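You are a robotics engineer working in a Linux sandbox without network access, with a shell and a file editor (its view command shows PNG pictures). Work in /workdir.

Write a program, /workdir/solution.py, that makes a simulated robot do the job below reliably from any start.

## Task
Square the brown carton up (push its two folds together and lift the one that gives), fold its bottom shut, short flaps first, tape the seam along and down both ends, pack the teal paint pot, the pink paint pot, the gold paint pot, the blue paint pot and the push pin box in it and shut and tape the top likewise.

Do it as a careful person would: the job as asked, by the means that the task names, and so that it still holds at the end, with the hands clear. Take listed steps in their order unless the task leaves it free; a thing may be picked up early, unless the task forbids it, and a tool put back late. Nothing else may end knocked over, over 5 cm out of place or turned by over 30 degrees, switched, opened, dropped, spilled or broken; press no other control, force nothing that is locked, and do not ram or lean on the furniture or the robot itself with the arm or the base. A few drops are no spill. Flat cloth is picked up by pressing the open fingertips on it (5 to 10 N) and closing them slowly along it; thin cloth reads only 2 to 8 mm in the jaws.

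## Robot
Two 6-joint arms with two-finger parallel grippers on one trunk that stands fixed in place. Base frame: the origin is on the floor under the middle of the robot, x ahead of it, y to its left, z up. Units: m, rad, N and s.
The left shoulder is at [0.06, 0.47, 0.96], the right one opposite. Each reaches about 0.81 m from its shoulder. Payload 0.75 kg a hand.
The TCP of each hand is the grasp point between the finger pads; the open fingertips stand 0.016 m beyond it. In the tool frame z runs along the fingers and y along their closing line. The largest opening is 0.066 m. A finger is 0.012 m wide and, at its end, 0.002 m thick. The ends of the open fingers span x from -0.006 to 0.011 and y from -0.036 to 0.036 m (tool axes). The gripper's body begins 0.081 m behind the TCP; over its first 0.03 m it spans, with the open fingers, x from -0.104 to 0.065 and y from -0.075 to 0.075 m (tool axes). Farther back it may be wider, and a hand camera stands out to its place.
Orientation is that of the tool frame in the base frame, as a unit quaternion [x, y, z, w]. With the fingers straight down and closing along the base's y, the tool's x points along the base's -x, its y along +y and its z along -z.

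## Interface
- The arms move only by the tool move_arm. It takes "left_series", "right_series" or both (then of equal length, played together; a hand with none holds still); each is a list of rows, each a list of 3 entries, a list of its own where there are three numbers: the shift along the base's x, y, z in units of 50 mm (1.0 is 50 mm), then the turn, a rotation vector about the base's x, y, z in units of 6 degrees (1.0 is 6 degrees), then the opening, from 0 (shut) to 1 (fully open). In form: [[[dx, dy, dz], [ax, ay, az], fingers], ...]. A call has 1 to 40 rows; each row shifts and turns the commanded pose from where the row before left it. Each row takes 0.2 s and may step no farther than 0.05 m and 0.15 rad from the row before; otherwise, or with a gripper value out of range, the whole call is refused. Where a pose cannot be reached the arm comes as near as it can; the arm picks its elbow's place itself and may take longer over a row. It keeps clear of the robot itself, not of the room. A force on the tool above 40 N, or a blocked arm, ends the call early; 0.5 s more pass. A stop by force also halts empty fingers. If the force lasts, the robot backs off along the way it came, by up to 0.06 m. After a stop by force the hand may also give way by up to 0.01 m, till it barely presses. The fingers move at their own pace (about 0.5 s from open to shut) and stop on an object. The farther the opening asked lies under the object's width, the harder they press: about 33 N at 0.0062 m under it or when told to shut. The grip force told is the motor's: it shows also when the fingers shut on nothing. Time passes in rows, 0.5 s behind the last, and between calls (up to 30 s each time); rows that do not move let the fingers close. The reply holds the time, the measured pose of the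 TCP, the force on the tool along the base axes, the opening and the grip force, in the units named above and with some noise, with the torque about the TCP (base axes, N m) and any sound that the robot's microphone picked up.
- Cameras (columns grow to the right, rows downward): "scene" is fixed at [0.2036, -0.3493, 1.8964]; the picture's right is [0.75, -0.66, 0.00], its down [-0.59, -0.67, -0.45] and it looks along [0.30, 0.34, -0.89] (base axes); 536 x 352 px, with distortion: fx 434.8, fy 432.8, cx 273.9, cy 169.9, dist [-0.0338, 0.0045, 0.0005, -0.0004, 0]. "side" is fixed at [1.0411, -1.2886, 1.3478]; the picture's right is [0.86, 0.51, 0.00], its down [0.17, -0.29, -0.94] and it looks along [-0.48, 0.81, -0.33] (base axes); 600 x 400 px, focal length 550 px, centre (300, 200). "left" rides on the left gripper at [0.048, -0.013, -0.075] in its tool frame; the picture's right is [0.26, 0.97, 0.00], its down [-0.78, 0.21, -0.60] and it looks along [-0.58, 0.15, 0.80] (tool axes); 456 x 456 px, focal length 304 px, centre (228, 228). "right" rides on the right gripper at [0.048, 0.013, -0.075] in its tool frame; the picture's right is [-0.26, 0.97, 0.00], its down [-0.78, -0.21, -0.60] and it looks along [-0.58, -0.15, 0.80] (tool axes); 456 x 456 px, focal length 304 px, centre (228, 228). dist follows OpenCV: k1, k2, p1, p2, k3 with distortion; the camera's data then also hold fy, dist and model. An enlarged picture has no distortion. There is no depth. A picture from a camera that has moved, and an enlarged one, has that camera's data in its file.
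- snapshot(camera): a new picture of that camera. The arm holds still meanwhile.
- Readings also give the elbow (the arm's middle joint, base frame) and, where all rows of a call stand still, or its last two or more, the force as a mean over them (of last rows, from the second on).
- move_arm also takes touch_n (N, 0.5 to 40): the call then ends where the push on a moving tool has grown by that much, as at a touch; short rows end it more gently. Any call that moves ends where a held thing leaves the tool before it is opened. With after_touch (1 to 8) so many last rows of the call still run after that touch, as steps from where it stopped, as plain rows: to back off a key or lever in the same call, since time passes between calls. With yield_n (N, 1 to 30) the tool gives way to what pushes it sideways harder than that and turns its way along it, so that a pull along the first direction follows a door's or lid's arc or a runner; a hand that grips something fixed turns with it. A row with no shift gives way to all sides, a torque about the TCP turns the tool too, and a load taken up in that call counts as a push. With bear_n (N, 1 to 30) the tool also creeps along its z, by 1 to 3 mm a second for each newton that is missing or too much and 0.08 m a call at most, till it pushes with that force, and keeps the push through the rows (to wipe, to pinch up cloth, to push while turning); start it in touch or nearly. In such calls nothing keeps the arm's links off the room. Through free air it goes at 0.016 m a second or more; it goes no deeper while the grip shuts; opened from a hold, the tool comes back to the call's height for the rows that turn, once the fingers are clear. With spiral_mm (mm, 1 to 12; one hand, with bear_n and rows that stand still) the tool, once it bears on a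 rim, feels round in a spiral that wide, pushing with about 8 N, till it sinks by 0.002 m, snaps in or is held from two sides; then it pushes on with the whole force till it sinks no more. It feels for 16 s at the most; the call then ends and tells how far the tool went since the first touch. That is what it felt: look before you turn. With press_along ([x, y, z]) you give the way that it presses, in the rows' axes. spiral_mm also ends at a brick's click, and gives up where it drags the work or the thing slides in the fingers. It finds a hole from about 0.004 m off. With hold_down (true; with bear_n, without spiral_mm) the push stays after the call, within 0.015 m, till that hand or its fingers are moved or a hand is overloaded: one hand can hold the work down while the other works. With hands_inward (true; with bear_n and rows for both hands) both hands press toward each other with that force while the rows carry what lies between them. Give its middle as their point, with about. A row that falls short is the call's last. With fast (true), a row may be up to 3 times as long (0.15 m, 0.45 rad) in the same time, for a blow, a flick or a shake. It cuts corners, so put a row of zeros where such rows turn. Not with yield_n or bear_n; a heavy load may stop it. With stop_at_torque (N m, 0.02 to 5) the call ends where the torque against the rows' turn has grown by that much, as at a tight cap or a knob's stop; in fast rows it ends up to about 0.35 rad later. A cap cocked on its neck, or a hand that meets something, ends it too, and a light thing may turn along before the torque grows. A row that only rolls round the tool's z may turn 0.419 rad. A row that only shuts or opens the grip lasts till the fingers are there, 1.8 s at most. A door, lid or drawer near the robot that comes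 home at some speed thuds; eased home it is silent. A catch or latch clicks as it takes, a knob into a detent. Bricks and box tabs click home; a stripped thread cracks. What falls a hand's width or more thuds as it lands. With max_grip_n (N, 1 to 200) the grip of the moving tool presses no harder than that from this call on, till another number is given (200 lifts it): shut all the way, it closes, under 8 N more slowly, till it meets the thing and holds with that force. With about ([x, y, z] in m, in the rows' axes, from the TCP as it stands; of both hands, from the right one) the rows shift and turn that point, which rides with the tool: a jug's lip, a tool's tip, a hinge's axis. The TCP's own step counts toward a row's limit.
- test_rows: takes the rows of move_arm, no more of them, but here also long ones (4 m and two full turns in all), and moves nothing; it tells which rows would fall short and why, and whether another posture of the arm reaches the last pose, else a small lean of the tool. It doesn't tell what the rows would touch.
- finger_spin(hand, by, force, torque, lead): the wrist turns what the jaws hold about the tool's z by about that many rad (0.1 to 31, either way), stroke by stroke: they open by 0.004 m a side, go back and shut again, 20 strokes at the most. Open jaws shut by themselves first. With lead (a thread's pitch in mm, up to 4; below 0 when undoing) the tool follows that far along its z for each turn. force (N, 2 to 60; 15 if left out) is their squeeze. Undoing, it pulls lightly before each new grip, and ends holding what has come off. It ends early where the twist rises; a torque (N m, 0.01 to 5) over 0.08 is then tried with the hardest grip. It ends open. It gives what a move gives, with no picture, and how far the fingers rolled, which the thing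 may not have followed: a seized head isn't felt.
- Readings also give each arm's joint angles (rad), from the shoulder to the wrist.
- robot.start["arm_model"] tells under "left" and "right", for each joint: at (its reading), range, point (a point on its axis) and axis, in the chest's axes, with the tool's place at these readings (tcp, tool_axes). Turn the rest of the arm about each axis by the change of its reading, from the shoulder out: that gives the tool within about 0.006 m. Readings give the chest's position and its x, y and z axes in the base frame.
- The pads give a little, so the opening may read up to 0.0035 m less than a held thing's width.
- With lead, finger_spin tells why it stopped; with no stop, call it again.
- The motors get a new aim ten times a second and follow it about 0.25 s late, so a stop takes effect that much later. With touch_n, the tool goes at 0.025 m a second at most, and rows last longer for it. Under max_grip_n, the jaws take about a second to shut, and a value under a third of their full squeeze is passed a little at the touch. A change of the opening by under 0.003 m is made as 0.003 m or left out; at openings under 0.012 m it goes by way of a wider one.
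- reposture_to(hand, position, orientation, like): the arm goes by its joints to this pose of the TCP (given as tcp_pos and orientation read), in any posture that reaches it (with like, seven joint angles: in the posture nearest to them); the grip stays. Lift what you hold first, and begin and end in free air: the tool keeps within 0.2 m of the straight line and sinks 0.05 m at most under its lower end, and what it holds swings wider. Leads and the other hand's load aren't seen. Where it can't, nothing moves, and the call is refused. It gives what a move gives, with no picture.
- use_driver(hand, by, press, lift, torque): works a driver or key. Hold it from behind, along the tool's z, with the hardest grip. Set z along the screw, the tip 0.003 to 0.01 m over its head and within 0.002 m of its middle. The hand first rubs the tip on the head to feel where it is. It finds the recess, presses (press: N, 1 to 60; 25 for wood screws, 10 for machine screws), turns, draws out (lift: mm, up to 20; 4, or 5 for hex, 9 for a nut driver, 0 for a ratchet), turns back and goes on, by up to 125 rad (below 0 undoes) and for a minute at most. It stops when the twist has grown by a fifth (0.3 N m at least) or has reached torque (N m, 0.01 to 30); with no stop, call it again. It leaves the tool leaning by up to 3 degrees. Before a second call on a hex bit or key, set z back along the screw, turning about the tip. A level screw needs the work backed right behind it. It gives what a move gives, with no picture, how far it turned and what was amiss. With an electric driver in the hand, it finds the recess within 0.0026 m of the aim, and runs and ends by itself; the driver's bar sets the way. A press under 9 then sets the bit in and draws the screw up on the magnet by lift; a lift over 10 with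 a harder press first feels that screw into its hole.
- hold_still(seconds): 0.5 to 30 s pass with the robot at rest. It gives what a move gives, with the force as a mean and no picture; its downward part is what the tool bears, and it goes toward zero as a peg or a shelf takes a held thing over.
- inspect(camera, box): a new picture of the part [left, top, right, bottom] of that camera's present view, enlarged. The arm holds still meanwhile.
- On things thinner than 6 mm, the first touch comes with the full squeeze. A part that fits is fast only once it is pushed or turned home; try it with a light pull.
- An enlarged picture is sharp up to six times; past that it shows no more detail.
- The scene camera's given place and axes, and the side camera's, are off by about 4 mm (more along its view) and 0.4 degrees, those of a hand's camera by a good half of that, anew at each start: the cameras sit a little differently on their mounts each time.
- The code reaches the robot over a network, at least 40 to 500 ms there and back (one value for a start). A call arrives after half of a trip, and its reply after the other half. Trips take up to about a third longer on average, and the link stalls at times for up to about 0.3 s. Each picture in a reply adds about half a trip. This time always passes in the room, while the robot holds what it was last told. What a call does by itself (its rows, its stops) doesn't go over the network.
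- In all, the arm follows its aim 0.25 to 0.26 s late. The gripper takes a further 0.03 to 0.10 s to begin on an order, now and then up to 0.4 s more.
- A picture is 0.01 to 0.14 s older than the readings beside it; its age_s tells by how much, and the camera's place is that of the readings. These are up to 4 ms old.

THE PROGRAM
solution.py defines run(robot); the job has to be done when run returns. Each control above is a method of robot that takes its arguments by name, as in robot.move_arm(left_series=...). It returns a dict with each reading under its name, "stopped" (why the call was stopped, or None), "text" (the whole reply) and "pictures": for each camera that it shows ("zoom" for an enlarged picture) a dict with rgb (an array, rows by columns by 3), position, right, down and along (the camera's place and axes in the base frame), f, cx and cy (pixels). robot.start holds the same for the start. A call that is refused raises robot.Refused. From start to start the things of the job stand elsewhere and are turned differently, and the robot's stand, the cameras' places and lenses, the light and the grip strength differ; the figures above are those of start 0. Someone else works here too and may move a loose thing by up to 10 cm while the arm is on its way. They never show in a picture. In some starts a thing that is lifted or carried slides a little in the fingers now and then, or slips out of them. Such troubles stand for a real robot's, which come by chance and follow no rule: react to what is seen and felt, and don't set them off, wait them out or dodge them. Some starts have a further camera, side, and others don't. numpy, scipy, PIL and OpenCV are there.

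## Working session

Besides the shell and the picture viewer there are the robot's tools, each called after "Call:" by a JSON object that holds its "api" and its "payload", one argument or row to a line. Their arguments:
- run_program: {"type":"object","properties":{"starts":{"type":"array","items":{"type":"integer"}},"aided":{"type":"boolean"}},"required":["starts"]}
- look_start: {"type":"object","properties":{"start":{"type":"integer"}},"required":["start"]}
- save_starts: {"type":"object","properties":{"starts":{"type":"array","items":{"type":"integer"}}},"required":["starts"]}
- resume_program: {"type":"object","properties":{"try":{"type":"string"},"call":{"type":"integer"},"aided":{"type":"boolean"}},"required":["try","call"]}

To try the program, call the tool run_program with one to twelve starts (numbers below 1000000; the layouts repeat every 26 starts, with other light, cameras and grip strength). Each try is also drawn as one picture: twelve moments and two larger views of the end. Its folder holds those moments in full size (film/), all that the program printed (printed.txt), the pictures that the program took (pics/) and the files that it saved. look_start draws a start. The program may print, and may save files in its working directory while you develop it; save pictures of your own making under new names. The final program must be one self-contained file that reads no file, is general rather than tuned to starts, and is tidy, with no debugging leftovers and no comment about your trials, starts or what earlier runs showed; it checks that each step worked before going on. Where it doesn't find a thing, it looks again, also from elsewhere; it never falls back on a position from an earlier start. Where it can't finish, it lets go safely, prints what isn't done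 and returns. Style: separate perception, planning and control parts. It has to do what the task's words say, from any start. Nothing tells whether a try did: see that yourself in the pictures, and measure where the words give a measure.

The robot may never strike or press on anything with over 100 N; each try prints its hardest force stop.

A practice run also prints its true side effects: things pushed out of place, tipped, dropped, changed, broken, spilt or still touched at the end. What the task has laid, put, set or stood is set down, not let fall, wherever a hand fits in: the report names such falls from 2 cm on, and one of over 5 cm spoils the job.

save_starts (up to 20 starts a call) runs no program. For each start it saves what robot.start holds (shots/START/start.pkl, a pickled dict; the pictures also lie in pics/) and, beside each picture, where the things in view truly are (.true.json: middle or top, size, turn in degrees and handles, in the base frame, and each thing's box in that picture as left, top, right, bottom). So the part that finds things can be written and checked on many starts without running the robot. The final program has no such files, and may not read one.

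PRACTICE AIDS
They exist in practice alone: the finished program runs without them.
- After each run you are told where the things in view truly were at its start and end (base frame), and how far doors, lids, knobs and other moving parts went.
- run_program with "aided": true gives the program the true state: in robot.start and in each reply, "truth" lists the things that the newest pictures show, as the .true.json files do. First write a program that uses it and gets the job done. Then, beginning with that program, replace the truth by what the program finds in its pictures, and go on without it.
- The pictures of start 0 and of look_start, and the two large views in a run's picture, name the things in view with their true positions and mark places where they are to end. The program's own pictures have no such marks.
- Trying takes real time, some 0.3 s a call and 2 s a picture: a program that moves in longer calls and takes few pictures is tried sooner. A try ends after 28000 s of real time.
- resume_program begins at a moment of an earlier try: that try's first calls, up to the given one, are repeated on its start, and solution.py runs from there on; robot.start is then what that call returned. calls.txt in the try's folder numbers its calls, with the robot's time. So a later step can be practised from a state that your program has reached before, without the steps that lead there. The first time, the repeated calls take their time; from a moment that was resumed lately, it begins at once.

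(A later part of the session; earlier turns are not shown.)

Call:
{"api": "run_program", "payload": {
  "starts": [78,79,80,81,82,83,84,85,87,89,91,92],
  "aided": true
}}

```text
start 78: the program ran to its end; ended at 1637 s after 972 calls; force stops 0; side effects: none; picture: runs/149_start78/film.png
truly, at the start (base frame, m): brown carton middle [0.417, 0.004, 0.742], turned -87.0 degrees; teal paint pot middle [0.517, 0.235, 0.76], turned -48.0 degrees; brown carton inside top [0.375, 0.002, 0.818], turned -87.0 degrees; pink paint pot middle [0.573, 0.396, 0.76], turned -60.0 degrees; gold paint pot middle [0.695, -0.201, 0.76], turned -109.0 degrees; blue paint pot middle [0.707, -0.291, 0.76], turned -93.0 degrees; push pin box middle [0.477, 0.344, 0.757], turned -54.0 degrees; brown carton left wall middle [0.416, 0.034, 0.748], turned to 2.0 degrees (shut 90.0, open 0.0); red tape gun middle [0.432, -0.408, 0.769], turned 11.0 degrees; brown carton left top flap middle [0.498, 0.038, 0.748], turned to 0.0 degrees (shut 90.0, open 0.0); brown carton left bottom flap middle [0.334, 0.03, 0.748], turned to 0.0 degrees (shut 90.0, open 0.0); brown carton front top flap middle [0.504, 0.009, 0.742], turned to 0.0 degrees (shut 90.0, open 0.0); brown carton front bottom flap middle [0.331, 0.0, 0.742], turned to 0.0 degrees (shut 90.0, open 0.0)
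truly, at the end (base frame, m): brown carton middle [0.382, -0.12, 0.79], turned 148.0 degrees; teal paint pot middle [0.336, -0.043, 0.767], turned 61.0 degrees; brown carton inside top [0.422, -0.055, 0.748], turned 148.0 degrees; pink paint pot middle [0.472, -0.125, 0.767], turned -180.0 degrees; gold paint pot middle [0.37, 0.014, 0.767], turned -42.0 degrees; push pin box middle [0.414, -0.061, 0.764], turned 16.0 degrees; red tape gun middle [0.434, -0.409, 0.769], turned 24.0 degrees
truly, parts that move: brown carton left wall turns from 90 (shut) to 0 (open) degrees: 2 at the start, 2 to 134.8 on the way, 88.9 at the end; brown carton left top flap turns from 90 (shut) to 0 (open) degrees: 0 at the start, -1.3 to 126.5 on the way, 90 at the end; brown carton left bottom flap turns from 90 (shut) to 0 (open) degrees: 0 at the start, -0.2 to 138.2 on the way, 89.7 at the end; brown carton front top flap turns from 90 (shut) to 0 (open) degrees: 0 at the start, -48.4 to 90.3 on the way, 90.2 at the end; brown carton front bottom flap turns from 90 (shut) to 0 (open) degrees: 0 at the start, -3.5 to 90.3 on the way, 90 at the end; brown carton back wall turns from 90 (shut) to 0 (open) degrees: 178 at the start, 45.2 to 178 on the way, 91.1 at the end; brown carton back bottom flap turns from 90 (shut) to 0 (open) degrees: 0 at the start, -9 to 90.3 on the way, 90 at the end; brown carton back top flap turns from 90 (shut) to 0 (open) degrees: 0 at the start, -46 to 90.3 on the way, 90.3 at the end

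start 79: the program ran to its end; ended at 1857 s after 886 calls; force stops 0; side effects: none; picture: runs/149_start79/film.png
truly, at the start (base frame, m): brown carton middle [0.448, 0.084, 0.742], turned -84.0 degrees; teal paint pot middle [0.639, 0.237, 0.76], turned -64.0 degrees; brown carton inside top [0.406, 0.079, 0.818], turned -84.0 degrees; pink paint pot middle [0.718, 0.363, 0.76], turned -105.0 degrees; gold paint pot middle [0.565, -0.28, 0.76], turned -73.0 degrees; blue paint pot middle [0.672, -0.277, 0.76], turned -100.0 degrees; push pin box middle [0.477, 0.373, 0.757], turned -91.0 degrees; brown carton back bottom flap middle [0.378, -0.074, 0.751], turned to 0.0 degrees (shut 90.0, open 0.0); brown carton back wall middle [0.464, -0.065, 0.751], turned to 178.0 degrees (shut 90.0, open 0.0); brown carton left bottom flap middle [0.363, 0.105, 0.748], turned to 0.0 degrees (shut 90.0, open 0.0); brown carton front bottom flap middle [0.362, 0.075, 0.742], turned to 0.0 degrees (shut 90.0, open 0.0); brown carton left wall middle [0.445, 0.114, 0.748], turned to 2.0 degrees (shut 90.0, open 0.0); brown carton back top flap middle [0.55, -0.057, 0.751], turned to 0.0 degrees (shut 90.0, open 0.0); brown carton left top flap middle [0.527, 0.122, 0.748], turned to 0.0 degrees (shut 90.0, open 0.0); brown carton front top flap middle [0.534, 0.092, 0.742], turned to 0.0 degrees (shut 90.0, open 0.0)
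truly, at the end (base frame, m): brown carton middle [0.392, -0.079, 0.79], turned 179.0 degrees; teal paint pot middle [0.312, -0.039, 0.767], turned 119.0 degrees; brown carton inside top [0.394, -0.002, 0.748], turned 179.0 degrees; pink paint pot middle [0.471, -0.039, 0.767], turned -157.0 degrees; gold paint pot middle [0.471, 0.028, 0.767], turned 26.0 degrees; blue paint pot middle [0.312, 0.032, 0.767], turned 19.0 degrees; push pin box middle [0.524, 0.412, 0.757], turned -90.0 degrees
truly, parts that move: brown carton back bottom flap turns from 90 (shut) to 0 (open) degrees: 0 at the start, -8.6 to 90.3 on the way, 90 at the end; brown carton back wall turns from 90 (shut) to 0 (open) degrees: 178 at the start, 45.9 to 178 on the way, 91.8 at the end; brown carton left bottom flap turns from 90 (shut) to 0 (open) degrees: 0 at the start, -0.4 to 138.1 on the way, 89.7 at the end; brown carton front bottom flap turns from 90 (shut) to 0 (open) degrees: 0 at the start, -3.8 to 90.3 on the way, 90 at the end; brown carton left wall turns from 90 (shut) to 0 (open) degrees: 2 at the start, 2 to 134.1 on the way, 88.2 at the end; brown carton back top flap turns from 90 (shut) to 0 (open) degrees: 0 at the start, -44.4 to 1.9 on the way, -20.5 at the end; brown carton left top flap turns from 90 (shut) to 0 (open) degrees: 0 at the start, -1.3 to 0.5 on the way, 0.4 at the end; brown carton front top flap turns from 90 (shut) to 0 (open) degrees: 0 at the start, -49.5 to 4.8 on the way, -24.8 at the end

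start 80: the program ran to its end; ended at 2104 s after 1347 calls; force stops 0; side effects: none; picture: runs/149_start80/film.png
truly, at the start (base frame, m): teal paint pot middle [0.704, 0.212, 0.76], turned -116.0 degrees; brown carton inside top [0.409, 0.091, 0.818], turned -80.0 degrees; pink paint pot middle [0.598, 0.367, 0.76], turned -60.0 degrees; gold paint pot middle [0.68, -0.13, 0.76], turned -95.0 degrees; blue paint pot middle [0.653, -0.289, 0.76], turned -70.0 degrees; push pin box middle [0.525, 0.275, 0.757], turned -87.0 degrees; paint cup middle [0.1, 0.96, 0.783], turned 65.0 degrees; red tape gun middle [0.566, -0.412, 0.769], turned 4.0 degrees
truly, at the end (base frame, m): brown carton middle [0.397, -0.122, 0.79], turned 152.0 degrees; teal paint pot middle [0.345, -0.05, 0.767], turned 57.0 degrees; brown carton inside top [0.434, -0.054, 0.748], turned 152.0 degrees; pink paint pot middle [0.485, -0.121, 0.767], turned 175.0 degrees; gold paint pot middle [0.519, -0.06, 0.767], turned -149.0 degrees; blue paint pot middle [0.377, 0.012, 0.767], turned 48.0 degrees; push pin box middle [0.428, -0.063, 0.764], turned 19.0 degrees; red tape gun middle [0.537, -0.423, 0.769], turned 24.0 degrees
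truly, parts that move: brown carton left bottom flap turns from 90 (shut) to 0 (open) degrees: 0 at the start, -1.1 to 136.9 on the way, 89.7 at the end; brown carton front bottom flap turns from 90 (shut) to 0 (open) degrees: 0 at the start, -3.5 to 90.3 on the way, 90 at the end; brown carton left wall turns from 90 (shut) to 0 (open) degrees: 2 at the start, 2 to 135 on the way, 89.1 at the end; brown carton left top flap turns from 90 (shut) to 0 (open) degrees: 0 at the start, -1.3 to 126.7 on the way, 90 at the end; brown carton front top flap turns from 90 (shut) to 0 (open) degrees: 0 at the start, -47.7 to 90.3 on the way, 90.2 at the end; brown carton back bottom flap turns from 90 (shut) to 0 (open) degrees: 0 at the start, -7.5 to 90.3 on the way, 90 at the end; brown carton back wall turns from 90 (shut) to 0 (open) degrees: 178 at the start, 45 to 178 on the way, 90.9 at the end; brown carton right bottom flap turns from 90 (shut) to 0 (open) degrees: -0 at the start, -0.4 to 137.2 on the way, 89.7 at the end

start 81: the program ran to its end; ended at 2184 s after 1173 calls; force stops 0; side effects: none; picture: runs/149_start81/film.png
truly, at the start (base frame, m): brown carton middle [0.438, 0.123, 0.742], turned -117.0 degrees; teal paint pot middle [0.613, 0.225, 0.76], turned -90.0 degrees; brown carton inside top [0.401, 0.143, 0.818], turned -117.0 degrees; pink paint pot middle [0.617, 0.343, 0.76], turned -94.0 degrees; gold paint pot middle [0.48, -0.281, 0.76], turned -126.0 degrees; blue paint pot middle [0.655, -0.269, 0.76], turned -120.0 degrees; push pin box middle [0.441, 0.373, 0.757], turned -86.0 degrees; brown carton left bottom flap middle [0.378, 0.188, 0.748], turned to 0.0 degrees (shut 90.0, open 0.0); brown carton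 left wall middle [0.452, 0.15, 0.748], turned to 2.0 degrees (shut 90.0, open 0.0); brown carton front bottom flap middle [0.361, 0.163, 0.742], turned to 0.0 degrees (shut 90.0, open 0.0); brown carton back wall middle [0.369, -0.01, 0.751], turned to 178.0 degrees (shut 90.0, open 0.0); brown carton back top flap middle [0.446, -0.049, 0.751], turned to 0.0 degrees (shut 90.0, open 0.0); brown carton right bottom flap middle [0.282, 0.001, 0.744], turned to -0.0 degrees (shut 90.0, open 0.0); brown carton left top flap middle [0.525, 0.112, 0.748], turned to 0.0 degrees (shut 90.0, open 0.0); brown carton back bottom flap middle [0.293, 0.03, 0.751], turned to 0.0 degrees (shut 90.0, open 0.0); brown carton front top flap middle [0.515, 0.084, 0.742], turned to 0.0 degrees (shut 90.0, open 0.0)
truly, at the end (base frame, m): brown carton middle [0.384, -0.125, 0.79], turned 149.0 degrees; teal paint pot middle [0.337, -0.046, 0.767], turned -17.0 degrees; brown carton inside top [0.423, -0.059, 0.748], turned 149.0 degrees; pink paint pot middle [0.473, -0.127, 0.767], turned 164.0 degrees; gold paint pot middle [0.509, -0.065, 0.767], turned -166.0 degrees; blue paint pot middle [0.371, 0.013, 0.767], turned -47.0 degrees; push pin box middle [0.416, -0.067, 0.764], turned 17.0 degrees; red tape gun middle [0.511, -0.426, 0.769], turned 15.0 degrees
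truly, parts that move: brown carton left bottom flap turns from 90 (shut) to 0 (open) degrees: 0 at the start, -0.7 to 137.3 on the way, 89.7 at the end; brown carton left wall turns from 90 (shut) to 0 (open) degrees: 2 at the start, 2 to 133.8 on the way, 88.5 at the end; brown carton front bottom flap turns from 90 (shut) to 0 (open) degrees: 0 at the start, -1.7 to 90.3 on the way, 90 at the end; brown carton back wall turns from 90 (shut) to 0 (open) degrees: 178 at the start, 46.2 to 178 on the way, 91.5 at the end; brown carton back top flap turns from 90 (shut) to 0 (open) degrees: 0 at the start, -46.3 to 90.3 on the way, 90.3 at the end; brown carton right bottom flap turns from 90 (shut) to 0 (open) degrees: -0 at the start, -0.3 to 134.7 on the way, 89.7 at the end; brown carton left top flap turns from 90 (shut) to 0 (open) degrees: 0 at the start, -1.3 to 130.2 on the way, 89.9 at the end; brown carton back bottom flap turns from 90 (shut) to 0 (open) degrees: 0 at the start, -8.5 to 90.3 on the way, 90 at the end

start 82: the program ran to its end; ended at 1753 s after 966 calls; force stops 0; side effects: none; picture: runs/149_start82/film.png
truly, at the start (base frame, m): brown carton middle [0.463, 0.092, 0.742], turned -93.0 degrees; teal paint pot middle [0.59, 0.215, 0.76], turned -79.0 degrees; brown carton inside top [0.421, 0.095, 0.818], turned -93.0 degrees; pink paint pot middle [0.61, 0.322, 0.76], turned -102.0 degrees; gold paint pot middle [0.499, -0.312, 0.76], turned -84.0 degrees; blue paint pot middle [0.743, -0.344, 0.76], turned -105.0 degrees; push pin box middle [0.463, 0.29, 0.757], turned -90.0 degrees; brown carton back bottom flap middle [0.369, -0.053, 0.751], turned to 0.0 degrees (shut 90.0, open 0.0); brown carton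 left bottom flap middle [0.382, 0.127, 0.748], turned to 0.0 degrees (shut 90.0, open 0.0); brown carton back wall middle [0.455, -0.057, 0.751], turned to 178.0 degrees (shut 90.0, open 0.0); brown carton front bottom flap middle [0.377, 0.097, 0.742], turned to 0.0 degrees (shut 90.0, open 0.0); brown carton left wall middle [0.464, 0.123, 0.748], turned to 2.0 degrees (shut 90.0, open 0.0); brown carton back top flap middle [0.542, -0.062, 0.751], turned to 0.0 degrees (shut 90.0, open 0.0); brown carton left top flap middle [0.547, 0.118, 0.748], turned to 0.0 degrees (shut 90.0, open 0.0); brown carton front top flap middle [0.549, 0.088, 0.742], turned to 0.0 degrees (shut 90.0, open 0.0)
truly, at the end (base frame, m): brown carton middle [0.385, -0.122, 0.79], turned 150.0 degrees; teal paint pot middle [0.337, -0.046, 0.767], turned 28.0 degrees; brown carton inside top [0.424, -0.056, 0.748], turned 150.0 degrees; pink paint pot middle [0.474, -0.124, 0.767], turned 161.0 degrees; gold paint pot middle [0.372, 0.014, 0.767], turned -76.0 degrees; blue paint pot middle [0.512, -0.06, 0.767], turned -75.0 degrees; push pin box middle [0.416, -0.062, 0.764], turned 16.0 degrees; red tape gun middle [0.504, -0.487, 0.769], turned 10.0 degrees
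truly, parts that move: brown carton back bottom flap turns from 90 (shut) to 0 (open) degrees: 0 at the start, -3.3 to 90.3 on the way, 90 at the end; brown carton left bottom flap turns from 90 (shut) to 0 (open) degrees: 0 at the start, -0.1 to 138.1 on the way, 89.7 at the end; brown carton back wall turns from 90 (shut) to 0 (open) degrees: 178 at the start, 45 to 178 on the way, 90.7 at the end; brown carton front bottom flap turns from 90 (shut) to 0 (open) degrees: 0 at the start, -2.6 to 90.3 on the way, 90 at the end; brown carton left wall turns from 90 (shut) to 0 (open) degrees: 2 at the start, 2 to 135 on the way, 89.3 at the end; brown carton back top flap turns from 90 (shut) to 0 (open) degrees: 0 at the start, -46.6 to 90.3 on the way, 90.2 at the end; brown carton left top flap turns from 90 (shut) to 0 (open) degrees: 0 at the start, -1.2 to 124.8 on the way, 89.9 at the end; brown carton front top flap turns from 90 (shut) to 0 (open) degrees: 0 at the start, -44.5 to 90.3 on the way, 90.2 at the end

start 83: the program ran to its end; ended at 1611 s after 972 calls; force stops 0; side effects: none; picture: runs/149_start83/film.png
truly, at the start (base frame, m): brown carton middle [0.475, 0.01, 0.742], turned -105.0 degrees; teal paint pot middle [0.556, 0.215, 0.76], turned -73.0 degrees; brown carton inside top [0.434, 0.021, 0.818], turned -105.0 degrees; pink paint pot middle [0.674, 0.346, 0.76], turned -45.0 degrees; gold paint pot middle [0.657, -0.217, 0.76], turned -73.0 degrees; blue paint pot middle [0.7, -0.296, 0.76], turned -94.0 degrees; push pin box middle [0.381, 0.287, 0.757], turned -58.0 degrees; brown carton left bottom flap middle [0.404, 0.061, 0.748], turned to 0.0 degrees (shut 90.0, open 0.0); brown carton front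 bottom flap middle [0.392, 0.033, 0.742], turned to 0.0 degrees (shut 90.0, open 0.0); brown carton left wall middle [0.483, 0.039, 0.748], turned to 2.0 degrees (shut 90.0, open 0.0); brown carton back bottom flap middle [0.352, -0.111, 0.751], turned to 0.0 degrees (shut 90.0, open 0.0); brown carton left top flap middle [0.563, 0.017, 0.748], turned to 0.0 degrees (shut 90.0, open 0.0); brown carton front top flap middle [0.558, -0.013, 0.742], turned to 0.0 degrees (shut 90.0, open 0.0); brown carton back wall middle [0.435, -0.134, 0.751], turned to 178.0 degrees (shut 90.0, open 0.0); red tape gun middle [0.551, -0.427, 0.769], turned 3.0 degrees
truly, at the end (base frame, m): brown carton middle [0.375, -0.12, 0.79], turned 149.0 degrees; teal paint pot middle [0.464, -0.122, 0.767], turned 118.0 degrees; brown carton inside top [0.415, -0.054, 0.748], turned 149.0 degrees; pink paint pot middle [0.329, -0.043, 0.767], turned 168.0 degrees; gold paint pot middle [0.498, -0.067, 0.767], turned -75.0 degrees; blue paint pot middle [0.366, 0.019, 0.767], turned -23.0 degrees; push pin box middle [0.407, -0.063, 0.764], turned 16.0 degrees; red tape gun middle [0.53, -0.433, 0.769], turned 22.0 degrees
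truly, parts that move: brown carton left bottom flap turns from 90 (shut) to 0 (open) degrees: 0 at the start, -0.4 to 137.6 on the way, 89.7 at the end; brown carton front bottom flap turns from 90 (shut) to 0 (open) degrees: 0 at the start, -0.1 to 90.3 on the way, 90 at the end; brown carton left wall turns from 90 (shut) to 0 (open) degrees: 2 at the start, 2 to 135 on the way, 89.5 at the end; brown carton back bottom flap turns from 90 (shut) to 0 (open) degrees: 0 at the start, -4.6 to 90.3 on the way, 90 at the end; brown carton left top flap turns from 90 (shut) to 0 (open) degrees: 0 at the start, -1.3 to 124.8 on the way, 90 at the end; brown carton front top flap turns from 90 (shut) to 0 (open) degrees: 0 at the start, -41.1 to 90.3 on the way, 90.2 at the end; brown carton back wall turns from 90 (shut) to 0 (open) degrees: 178 at the start, 45 to 178 on the way, 90.5 at the end; brown carton back top flap turns from 90 (shut) to 0 (open) degrees: 0 at the start, -45.4 to 90.3 on the way, 90.3 at the end

start 84: the program ran to its end; ended at 1394 s after 898 calls; force stops 0; side effects: none; picture: runs/149_start84/film.png
truly, at the start (base frame, m): brown carton middle [0.481, -0.009, 0.742], turned -92.0 degrees; teal paint pot middle [0.594, 0.271, 0.76], turned -104.0 degrees; brown carton inside top [0.439, -0.007, 0.818], turned -92.0 degrees; pink paint pot middle [0.601, 0.401, 0.76], turned -66.0 degrees; gold paint pot middle [0.676, -0.211, 0.76], turned -90.0 degrees; blue paint pot middle [0.732, -0.319, 0.76], turned -137.0 degrees; push pin box middle [0.409, 0.262, 0.757], turned -84.0 degrees; brown carton left bottom flap middle [0.4, 0.025, 0.748], turned to 0.0 degrees (shut 90.0, open 0.0); brown carton front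 bottom flap middle [0.395, -0.005, 0.742], turned to 0.0 degrees (shut 90.0, open 0.0); brown carton left wall middle [0.482, 0.021, 0.748], turned to 2.0 degrees (shut 90.0, open 0.0); red tape gun middle [0.499, -0.398, 0.769], turned 0.0 degrees; brown carton left top flap middle [0.565, 0.018, 0.748], turned to 0.0 degrees (shut 90.0, open 0.0); brown carton front top flap middle [0.567, -0.012, 0.742], turned to 0.0 degrees (shut 90.0, open 0.0); brown carton back bottom flap middle [0.389, -0.155, 0.751], turned to 0.0 degrees (shut 90.0, open 0.0)
truly, at the end (base frame, m): brown carton middle [0.392, -0.12, 0.864], turned -31.0 degrees; teal paint pot middle [0.483, 0.403, 0.76], turned -69.0 degrees; brown carton inside top [0.432, -0.055, 0.906], turned -31.0 degrees; pink paint pot middle [0.601, 0.401, 0.76], turned -66.0 degrees; gold paint pot middle [0.676, -0.211, 0.76], turned -90.0 degrees; blue paint pot middle [0.732, -0.319, 0.76], turned -137.0 degrees; push pin box middle [0.336, 0.356, 0.757], turned -85.0 degrees; red tape gun middle [0.492, -0.4, 0.769], turned 17.0 degrees
truly, parts that move: brown carton left bottom flap turns from 90 (shut) to 0 (open) degrees: 0 at the start, 0 to 138.2 on the way, 90 at the end; brown carton front bottom flap turns from 90 (shut) to 0 (open) degrees: 0 at the start, -2.5 to 90.3 on the way, 90.2 at the end; brown carton left wall turns from 90 (shut) to 0 (open) degrees: 2 at the start, 2 to 134.7 on the way, 89.8 at the end; brown carton left top flap turns from 90 (shut) to 0 (open) degrees: 0 at the start, -1.3 to 0 on the way, -0.8 at the end; brown carton front top flap turns from 90 (shut) to 0 (open) degrees: 0 at the start, 0 to 5.8 on the way, 0.2 at the end; brown carton back bottom flap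 turns from 90 (shut) to 0 (open) degrees: 0 at the start, -2.8 to 90.3 on the way, 90.3 at the end; brown carton back wall turns from 90 (shut) to 0 (open) degrees: 178 at the start, 45.3 to 178 on the way, 90.2 at the end; brown carton back top flap turns from 90 (shut) to 0 (open) degrees: 0 at the start, -1.1 to 1.3 on the way, 1.3 at the end

start 85: the program ran to its end; ended at 2207 s after 1048 calls; force stops 0; side effects: none; picture: runs/149_start85/film.png
truly, at the start (base frame, m): brown carton middle [0.363, 0.058, 0.742], turned -65.0 degrees; teal paint pot middle [0.653, 0.152, 0.76], turned -71.0 degrees; brown carton inside top [0.325, 0.04, 0.818], turned -65.0 degrees; pink paint pot middle [0.523, 0.237, 0.76], turned -78.0 degrees; gold paint pot middle [0.421, -0.302, 0.76], turned -77.0 degrees; blue paint pot middle [0.449, -0.403, 0.76], turned -111.0 degrees; push pin box middle [0.353, 0.25, 0.757], turned -105.0 degrees; brown carton back bottom flap middle [0.349, -0.114, 0.751], turned to 0.0 degrees (shut 90.0, open 0.0); brown carton right bottom flap middle [0.365, -0.14, 0.744], turned to -0.0 degrees (shut 90.0, open 0.0); brown carton back wall middle [0.427, -0.078, 0.751], turned to 178.0 degrees (shut 90.0, open 0.0); brown carton left wall middle [0.35, 0.085, 0.748], turned to 2.0 degrees (shut 90.0, open 0.0); brown carton right wall middle [0.44, -0.105, 0.744], turned to 2.0 degrees (shut 90.0, open 0.0); brown carton left bottom flap middle [0.275, 0.05, 0.748], turned to 0.0 degrees (shut 90.0, open 0.0); brown carton left top flap middle [0.425, 0.12, 0.748], turned to 0.0 degrees (shut 90.0, open 0.0); brown carton front bottom flap middle [0.285, 0.021, 0.742], turned to 0.0 degrees (shut 90.0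, open 0.0); brown carton front top flap middle [0.441, 0.095, 0.742], turned to 0.0 degrees (shut 90.0, open 0.0)
truly, at the end (base frame, m): brown carton middle [0.388, -0.118, 0.79], turned 149.0 degrees; teal paint pot middle [0.342, -0.041, 0.767], turned 78.0 degrees; brown carton inside top [0.428, -0.052, 0.748], turned 149.0 degrees; pink paint pot middle [0.476, -0.124, 0.767], turned 159.0 degrees; gold paint pot middle [0.51, -0.067, 0.767], turned -155.0 degrees; blue paint pot middle [0.375, 0.016, 0.767], turned 90.0 degrees; push pin box middle [0.42, -0.059, 0.764], turned -176.0 degrees; red tape gun middle [0.432, -0.523, 0.769], turned 7.0 degrees
truly, parts that move: brown carton back bottom flap turns from 90 (shut) to 0 (open) degrees: 0 at the start, -12.3 to 90.3 on the way, 90 at the end; brown carton right bottom flap turns from 90 (shut) to 0 (open) degrees: -0 at the start, -0.3 to 137.2 on the way, 89.7 at the end; brown carton back wall turns from 90 (shut) to 0 (open) degrees: 178 at the start, 46.5 to 178 on the way, 91 at the end; brown carton left wall turns from 90 (shut) to 0 (open) degrees: 2 at the start, 2 to 133.5 on the way, 89 at the end; brown carton right wall turns from 90 (shut) to 0 (open) degrees: 2 at the start, 2 to 133.5 on the way, 89 at the end; brown carton left bottom flap turns from 90 (shut) to 0 (open) degrees: 0 at the start, 0 to 138 on the way, 89.7 at the end; brown carton left top flap turns from 90 (shut) to 0 (open) degrees: 0 at the start, -1.3 to 126.5 on the way, 90 at the end; brown carton front bottom flap turns from 90 (shut) to 0 (open) degrees: 0 at the start, -1.7 to 90.3 on the way, 90 at the end

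start 87: the program ran to its end; ended at 2296 s after 1238 calls; force stops 0; side effects: none; picture: runs/149_start87/film.png
truly, at the start (base frame, m): brown carton middle [0.424, -0.008, 0.742], turned -77.0 degrees; teal paint pot middle [0.545, 0.219, 0.76], turned -93.0 degrees; brown carton inside top [0.383, -0.017, 0.818], turned -77.0 degrees; pink paint pot middle [0.543, 0.322, 0.76], turned -101.0 degrees; gold paint pot middle [0.512, -0.285, 0.76], turned -104.0 degrees; blue paint pot middle [0.664, -0.3, 0.76], turned -113.0 degrees; push pin box middle [0.404, 0.224, 0.757], turned -107.0 degrees; brown carton back bottom flap middle [0.373, -0.173, 0.751], turned to 0.0 degrees (shut 90.0, open 0.0); brown carton right bottom flap middle [0.383, -0.202, 0.744], turned to -0.0 degrees (shut 90.0, open 0.0); brown carton front bottom flap middle [0.34, -0.027, 0.742], turned to 0.0 degrees (shut 90.0, open 0.0); brown carton back wall middle [0.457, -0.154, 0.751], turned to 178.0 degrees (shut 90.0, open 0.0); brown carton left bottom flap middle [0.337, 0.003, 0.748], turned to 0.0 degrees (shut 90.0, open 0.0); brown carton right wall middle [0.464, -0.184, 0.744], turned to 2.0 degrees (shut 90.0, open 0.0); brown carton left wall middle [0.418, 0.021, 0.748], turned to 2.0 degrees (shut 90.0, open 0.0); brown carton back top flap middle [0.541, -0.135, 0.751], turned to 0.0 degrees (shut 90.0, open 0.0); brown carton right top flap middle [0.544, -0.166, 0.744], turned to -0.0 degrees (shut 90.0, open 0.0)
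truly, at the end (base frame, m): brown carton middle [0.394, -0.122, 0.79], turned 149.0 degrees; teal paint pot middle [0.349, -0.043, 0.767], turned 7.0 degrees; brown carton inside top [0.434, -0.056, 0.748], turned 149.0 degrees; pink paint pot middle [0.483, -0.12, 0.767], turned 149.0 degrees; gold paint pot middle [0.516, -0.066, 0.767], turned -156.0 degrees; blue paint pot middle [0.384, 0.019, 0.767], turned -72.0 degrees; push pin box middle [0.424, -0.06, 0.764], turned -163.0 degrees; red tape gun middle [0.457, -0.463, 0.769], turned 17.0 degrees
truly, parts that move: brown carton back bottom flap turns from 90 (shut) to 0 (open) degrees: 0 at the start, -9.9 to 90.3 on the way, 90 at the end; brown carton right bottom flap turns from 90 (shut) to 0 (open) degrees: -0 at the start, -0.8 to 137 on the way, 89.7 at the end; brown carton front bottom flap turns from 90 (shut) to 0 (open) degrees: 0 at the start, -7.2 to 90.3 on the way, 90 at the end; brown carton back wall turns from 90 (shut) to 0 (open) degrees: 178 at the start, 46.3 to 178 on the way, 92.2 at the end; brown carton left bottom flap turns from 90 (shut) to 0 (open) degrees: 0 at the start, -0.1 to 136.9 on the way, 89.7 at the end; brown carton right wall turns from 90 (shut) to 0 (open) degrees: 2 at the start, 2 to 133.7 on the way, 87.8 at the end; brown carton left wall turns from 90 (shut) to 0 (open) degrees: 2 at the start, 2 to 133.7 on the way, 87.8 at the end; brown carton back top flap turns from 90 (shut) to 0 (open) degrees: 0 at the start, -39 to 90.3 on the way, 90.3 at the end

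start 89: the program ran to its end; ended at 1831 s after 1025 calls; force stops 0; side effects: none; picture: runs/149_start89/film.png
truly, at the start (base frame, m): brown carton middle [0.475, 0.103, 0.742], turned -114.0 degrees; teal paint pot middle [0.639, 0.226, 0.76], turned -95.0 degrees; brown carton inside top [0.437, 0.12, 0.818], turned -114.0 degrees; pink paint pot middle [0.696, 0.321, 0.76], turned -73.0 degrees; gold paint pot middle [0.643, -0.222, 0.76], turned -96.0 degrees; blue paint pot middle [0.589, -0.3, 0.76], turned -108.0 degrees; push pin box middle [0.5, 0.282, 0.757], turned -117.0 degrees; brown carton left bottom flap middle [0.412, 0.164, 0.748], turned to 0.0 degrees (shut 90.0, open 0.0); brown carton front bottom flap middle [0.396, 0.138, 0.742], turned to 0.0 degrees (shut 90.0, open 0.0); brown carton left wall middle [0.487, 0.131, 0.748], turned to 2.0 degrees (shut 90.0, open 0.0); brown carton right bottom flap middle [0.327, -0.028, 0.744], turned to -0.0 degrees (shut 90.0, open 0.0); brown carton back bottom flap middle [0.336, 0.001, 0.751], turned to 0.0 degrees (shut 90.0, open 0.0); brown carton back wall middle [0.415, -0.034, 0.751], turned to 178.0 degrees (shut 90.0, open 0.0); brown carton left top flap middle [0.563, 0.098, 0.748], turned to 0.0 degrees (shut 90.0, open 0.0); brown carton front top flap middle [0.554, 0.069, 0.742], turned to 0.0 degrees (shut 90.0, open 0.0); brown carton back top flap middle [0.494, -0.069, 0.751], turned to 0.0 degrees (shut 90.0, open 0.0)
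truly, at the end (base frame, m): brown carton middle [0.382, -0.12, 0.79], turned 149.0 degrees; teal paint pot middle [0.332, -0.051, 0.767], turned 18.0 degrees; brown carton inside top [0.421, -0.054, 0.748], turned 149.0 degrees; pink paint pot middle [0.471, -0.124, 0.767], turned -148.0 degrees; gold paint pot middle [0.368, 0.014, 0.767], turned -100.0 degrees; blue paint pot middle [0.504, -0.065, 0.767], turned -168.0 degrees; push pin box middle [0.412, -0.066, 0.764], turned -164.0 degrees; red tape gun middle [0.487, -0.432, 0.769], turned 17.0 degrees
truly, parts that move: brown carton left bottom flap turns from 90 (shut) to 0 (open) degrees: 0 at the start, -0.5 to 137.3 on the way, 89.7 at the end; brown carton front bottom flap turns from 90 (shut) to 0 (open) degrees: 0 at the start, -3.9 to 90.3 on the way, 90 at the end; brown carton left wall turns from 90 (shut) to 0 (open) degrees: 2 at the start, 2 to 135 on the way, 89.5 at the end; brown carton right bottom flap turns from 90 (shut) to 0 (open) degrees: -0 at the start, -0.7 to 136.4 on the way, 89.7 at the end; brown carton back bottom flap turns from 90 (shut) to 0 (open) degrees: 0 at the start, -11.2 to 90.3 on the way, 90 at the end; brown carton back wall turns from 90 (shut) to 0 (open) degrees: 178 at the start, 45 to 178 on the way, 90.5 at the end; brown carton left top flap turns from 90 (shut) to 0 (open) degrees: 0 at the start, -1.3 to 127.8 on the way, 90 at the end; brown carton front top flap turns from 90 (shut) to 0 (open) degrees: 0 at the start, -43.6 to 90.3 on the way, 90.2 at the end

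start 91: the program ran to its end; ended at 1896 s after 1034 calls; force stops 0; side effects: none; picture: runs/149_start91/film.png
truly, at the start (base frame, m): brown carton middle [0.392, 0.043, 0.742], turned -73.0 degrees; teal paint pot middle [0.644, 0.103, 0.76], turned -89.0 degrees; brown carton inside top [0.352, 0.031, 0.818], turned -73.0 degrees; pink paint pot middle [0.609, 0.233, 0.76], turned -109.0 degrees; gold paint pot middle [0.463, -0.327, 0.76], turned -107.0 degrees; blue paint pot middle [0.576, -0.433, 0.76], turned -83.0 degrees; push pin box middle [0.421, 0.256, 0.757], turned -63.0 degrees; brown carton right bottom flap middle [0.367, -0.153, 0.744], turned to -0.0 degrees (shut 90.0, open 0.0); brown carton back bottom flap middle [0.355, -0.126, 0.751], turned to 0.0 degrees (shut 90.0, open 0.0); brown carton right wall middle [0.446, -0.129, 0.744], turned to 2.0 degrees (shut 90.0, open 0.0); brown carton back wall middle [0.437, -0.1, 0.751], turned to 178.0 degrees (shut 90.0, open 0.0); brown carton right top flap middle [0.525, -0.104, 0.744], turned to -0.0 degrees (shut 90.0, open 0.0); brown carton back top flap middle [0.519, -0.074, 0.751], turned to 0.0 degrees (shut 90.0, open 0.0); brown carton left wall middle [0.383, 0.072, 0.748], turned to 2.0 degrees (shut 90.0, open 0.0); brown carton left bottom flap middle [0.304, 0.047, 0.748], turned to 0.0 degrees (shut 90.0, open 0.0); brown carton front bottom flap middle [0.31, 0.018, 0.742], turned to 0.0 degrees (shut 90.0, open 0.0)
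truly, at the end (base frame, m): brown carton middle [0.384, -0.125, 0.79], turned 149.0 degrees; teal paint pot middle [0.336, -0.05, 0.767], turned -3.0 degrees; brown carton inside top [0.424, -0.059, 0.748], turned 149.0 degrees; pink paint pot middle [0.474, -0.127, 0.767], turned 125.0 degrees; gold paint pot middle [0.372, 0.016, 0.767], turned -131.0 degrees; blue paint pot middle [0.506, -0.069, 0.767], turned -85.0 degrees; push pin box middle [0.414, -0.066, 0.764], turned 18.0 degrees; red tape gun middle [0.375, -0.493, 0.769], turned 16.0 degrees
truly, parts that move: brown carton right bottom flap turns from 90 (shut) to 0 (open) degrees: -0 at the start, -0.6 to 137 on the way, 89.7 at the end; brown carton back bottom flap turns from 90 (shut) to 0 (open) degrees: 0 at the start, -10.3 to 90.3 on the way, 90 at the end; brown carton right wall turns from 90 (shut) to 0 (open) degrees: 2 at the start, 2 to 135 on the way, 88.1 at the end; brown carton back wall turns from 90 (shut) to 0 (open) degrees: 178 at the start, 45 to 178 on the way, 91.9 at the end; brown carton right top flap turns from 90 (shut) to 0 (open) degrees: -0 at the start, -0 to 129.6 on the way, 90 at the end; brown carton back top flap turns from 90 (shut) to 0 (open) degrees: 0 at the start, -47.1 to 90.3 on the way, 90.3 at the end; brown carton left wall turns from 90 (shut) to 0 (open) degrees: 2 at the start, 2 to 135 on the way, 88.1 at the end; brown carton left bottom flap turns from 90 (shut) to 0 (open) degrees: 0 at the start, -0.1 to 137.5 on the way, 89.7 at the end

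start 92: the program ran to its end; ended at 965 s after 599 calls; force stops 0; side effects: none; picture: runs/149_start92/film.png
truly, at the start (base frame, m): brown carton middle [0.43, 0.025, 0.742], turned -90.0 degrees; teal paint pot middle [0.59, 0.215, 0.76], turned -79.0 degrees; brown carton inside top [0.388, 0.025, 0.818], turned -90.0 degrees; pink paint pot middle [0.57, 0.3, 0.76], turned -76.0 degrees; gold paint pot middle [0.605, -0.285, 0.76], turned -99.0 degrees; blue paint pot middle [0.62, -0.37, 0.76], turned -103.0 degrees; push pin box middle [0.45, 0.28, 0.757], turned -87.0 degrees; brown carton left bottom flap middle [0.348, 0.055, 0.748], turned to 0.0 degrees (shut 90.0, open 0.0); brown carton left wall middle [0.43, 0.055, 0.748], turned to 2.0 degrees (shut 90.0, open 0.0); brown carton back bottom flap middle [0.344, -0.125, 0.751], turned to 0.0 degrees (shut 90.0, open 0.0); brown carton front bottom flap middle [0.344, 0.025, 0.742], turned to 0.0 degrees (shut 90.0, open 0.0); brown carton left top flap middle [0.512, 0.055, 0.748], turned to 0.0 degrees (shut 90.0, open 0.0); brown carton back wall middle [0.43, -0.125, 0.751], turned to 178.0 degrees (shut 90.0, open 0.0); brown carton front top flap middle [0.516, 0.025, 0.742], turned to 0.0 degrees (shut 90.0, open 0.0); brown carton back top flap middle [0.516, -0.125, 0.751], turned to 0.0 degrees (shut 90.0, open 0.0); red tape gun middle [0.442, -0.421, 0.769], turned 10.0 degrees
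truly, at the end (base frame, m): brown carton middle [0.313, 0.168, 0.895], turned 116.0 degrees; teal paint pot middle [0.603, 0.407, 0.76], turned -79.0 degrees; brown carton inside top [0.275, 0.149, 0.819], turned 116.0 degrees; pink paint pot middle [0.57, 0.3, 0.76], turned -76.0 degrees; gold paint pot middle [0.605, -0.285, 0.76], turned -99.0 degrees; blue paint pot middle [0.726, -0.421, 0.76], turned -68.0 degrees; push pin box middle [0.45, 0.407, 0.757], turned -52.0 degrees; brown carton right top flap middle [0.339, 0.302, 0.819], turned to 0.3 degrees (shut 90.0, open 0.0); brown carton right wall middle [0.265, 0.266, 0.818], turned to 87.5 degrees (shut 90.0, open 0.0); red tape gun middle [0.516, -0.413, 0.769], turned 5.0 degrees
truly, parts that move: brown carton left bottom flap turns from 90 (shut) to 0 (open) degrees: 0 at the start, -0.7 to 138.1 on the way, 89.9 at the end; brown carton left wall turns from 90 (shut) to 0 (open) degrees: 2 at the start, 2 to 134.4 on the way, 87.5 at the end; brown carton back bottom flap turns from 90 (shut) to 0 (open) degrees: 0 at the start, -9 to 90.3 on the way, 90.2 at the end; brown carton front bottom flap turns from 90 (shut) to 0 (open) degrees: 0 at the start, -2 to 90.3 on the way, 90 at the end; brown carton left top flap turns from 90 (shut) to 0 (open) degrees: 0 at the start, -1.4 to 1.2 on the way, 1.2 at the end; brown carton back wall turns from 90 (shut) to 0 (open) degrees: 178 at the start, 45.6 to 178 on the way, 92.5 at the end; brown carton front top flap turns from 90 (shut) to 0 (open) degrees: 0 at the start, -0.5 to 5.1 on the way, 0.6 at the end; brown carton back top flap turns from 90 (shut) to 0 (open) degrees: 0 at the start, -1.3 to 1.5 on the way, 0.1 at the end
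```

```bash
cd /workdir; cat tools/s.sh; for r in 78 79 80 81 82 83 84 85 87 89 91 92; do echo "== $r"; grep -E "FAILED|Trouble|NoWay|again|heard: (thud|crack)|tape_holds.*False|> take_stock|> search|> shift|> back_off|^#[0-9]* end" runs/149_start$r/log.txt | cut -c1-130 | head -24; done
```

```text
#!/bin/bash
# s.sh N : summary of the newest N runs
cd /workdir; for d in $(ls -d runs/* | tail -${1:-1}); do echo "=== $d: $(grep -h -E 'done:' $d/log.txt | tail -1 | cut -c1-60) $(grep -h 'end, cpu' $d/log.txt | cut -c1-22)"; grep -h -E "trouble|FAILED|Error|^Trouble|force|thud|tape_holds.*False|> search" $d/log.txt | cut -c1-${2:-170} | head -${3:-12}; done
== 78
#5 > search carton | TRUE 
#34 > shift_item push pin box  | TRUE 
#48 > shift_item teal paint pot  | TRUE lW=2
#972 end, cpu 76.5 TRUE 
== 79
#5 > search carton | TRUE 
#35 > shift_item teal paint pot  | TRUE 
#437 tape_holds left False
#437 > back_off  | TRUE bB=90 fB=90 fT=2 lB=90 lW=88 rB=90
#444 > take_stock  | TRUE 
#829 > back_off  | TRUE bB=90 bT=-20 lB=90 lW=88 rB=90 rW=88
#836 > take_stock  | TRUE 
#839 > back_off  | TRUE 
#846 > take_stock  | TRUE 
#849 > back_off  | TRUE 
#856 > take_stock  | TRUE 
#859 > back_off  | TRUE 
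#866 > take_stock  | TRUE 
#869 > back_off  | TRUE 
#876 > take_stock  | TRUE 
#879 FAILED packing Traceback (most recent call last):
    raise Trouble(f"{what} did not work")
<run_path>.Trouble: packing the push pin box did not work
#879 > back_off  | TRUE 
#886 end, cpu 103.3 TRUE 
== 80
#5 > search carton | TRUE 
#36 > shift_item push pin box  | TRUE 
#515 > shift_item teal paint pot  | TRUE bB=90 bT=-20 fT=-23 lB=90 lW=89 rW=89
#619 > shift_item gold paint pot  | TRUE 
#1018 > back_off  | TRUE bB=90 bT=90 fT=90 lT=90 lW=89 rT=90 rW=89
#1035 > take_stock  | TRUE 
#1169 > back_off  | TRUE bB=90 bT=90 fT=90 lT=90 lW=89 rT=90 rW=89
#1186 > take_stock  | TRUE 
#1347 end, cpu 110.6 TRUE 
== 81
#5 > search carton | TRUE 
#32 > search tape gun | TRUE 
#37 > shift_item push pin box  | TRUE 
#49 > shift_item gold paint pot  | TRUE lW=2
#63 > shift_item teal paint pot  | TRUE lW=2
#1005 tape_holds left False
#1005 > back_off  | TRUE bB=90 bT=90 fB=90 fT=90 lT=90 rB=90 rT=90 rW=88
#1012 > take_stock  | TRUE 
#1173 end, cpu 90.1 TRUE 
== 82
#5 > search carton | TRUE 
#37 > shift_item push pin box  | TRUE 
#50 > shift_item teal paint pot  | TRUE lW=2
#966 end, cpu 74.1 TRUE 
== 83
#5 > search carton | TRUE 
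#35 > shift_item push pin box  | TRUE 
#48 > shift_item teal paint pot  | TRUE lW=2
#972 end, cpu 75.0 TRUE 
== 84
#5 > search carton | TRUE 
#35 > shift_item teal paint pot  | TRUE 
#50 > shift_item push pin box  | TRUE lW=2
#454 tape_holds left False
#454 > back_off  | TRUE bB=90 bT=1 fB=90 fT=1 lB=90 lW=90 rB=90
#461 > take_stock  | TRUE 
#674 tape_holds left False
#674 > back_off  | TRUE bB=90 fB=90 lB=90 lW=90 rB=90
#681 > take_stock  | TRUE 
#881 tape_holds left False
#881 > back_off  | TRUE bB=90 bT=1 fB=90 lB=90 lW=90 rB=90
#888 > take_stock  | TRUE 
#891 FAILED taping the bottom Traceback (most recent call last):
    raise Trouble(f"{what} did not work")
<run_path>.Trouble: taping the seam did not work
#891 > back_off  | TRUE 
#898 end, cpu 66.7 TRUE 
== 85
#5 > search carton | TRUE 
#35 > shift_item gold paint pot  | TRUE 
#48 > shift_item push pin box  | TRUE rW=2
#61 > shift_item pink paint pot  | TRUE lW=2 rW=2
#76 > shift_item teal paint pot  | TRUE lW=2 rW=2
#692 > shift_item push pin box  | TRUE 
#704 > shift_item push pin box  | TRUE bB=90 bT=-20 lB=90 lW=89 rB=90 rW=89
#722 > shift_item push pin box  | TRUE bB=90 bT=-20 lB=90 lW=89 rB=90 rW=89
#1048 end, cpu 82.6 TRUE 
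== 87
#5 > search carton | TRUE 
#36 > shift_item pink paint pot  | TRUE 
#50 > shift_item gold paint pot  | TRUE lW=2
#66 > shift_item push pin box  | TRUE rW=2
#80 > shift_item teal paint pot  | TRUE lW=2 rW=2
#706 > shift_item push pin box  | TRUE 
#719 > shift_item push pin box  | TRUE bB=90 bT=-18 lB=90 rB=90 rW=87
#736 > shift_item push pin box  | TRUE bB=90 bT=-18 lB=90 lW=87 rB=90 rW=87
#1047 > back_off  | TRUE bB=90 bT=90 fT=90 lT=90 rB=90 rT=90 rW=88
#1064 > take_stock  | TRUE 
#1238 end, cpu 98.7 TRUE 
== 89
#5 > search carton | TRUE 
#37 > shift_item push pin box  | TRUE 
#50 > shift_item teal paint pot  | TRUE lW=2
#56 > back_off  | TRUE lW=2 rW=2
#63 > take_stock  | TRUE 
#65 > shift_item teal paint pot  | TRUE 
#79 > shift_item gold paint pot  | TRUE lW=2
#1025 end, cpu 75.0 TRUE 
== 91
#5 > search carton | TRUE 
#33 > shift_item push pin box  | TRUE 
#45 > shift_item pink paint pot  | TRUE lW=2
#59 > shift_item teal paint pot  | TRUE lW=2
#1034 end, cpu 76.6 TRUE 
== 92
#5 > search carton | TRUE 
#35 > shift_item push pin box  | TRUE 
#47 > shift_item teal paint pot  | TRUE lW=2
#420 > back_off  | TRUE bB=90 fB=90 lB=90 lW=88 rB=90 rW=88
#437 > take_stock  | TRUE 
#571 > back_off  | TRUE bB=90 fB=90 fT=2 lB=90 lW=88
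#588 > take_stock  | TRUE 
#592 FAILED taping the bottom Traceback (most recent call last):
    raise Trouble("the carton gives way under the roller")
<run_path>.Trouble: the carton gives way under the roller
    self.look_again(CARTON, corner=0.03)
  File "solution.py", line 1770, in look_again
    raise Trouble("the carton is not as it should be")
<run_path>.Trouble: the carton is not as it should be
#592 > back_off  | TRUE rW=88
#599 end, cpu 46.3 TRUE rW=88
```

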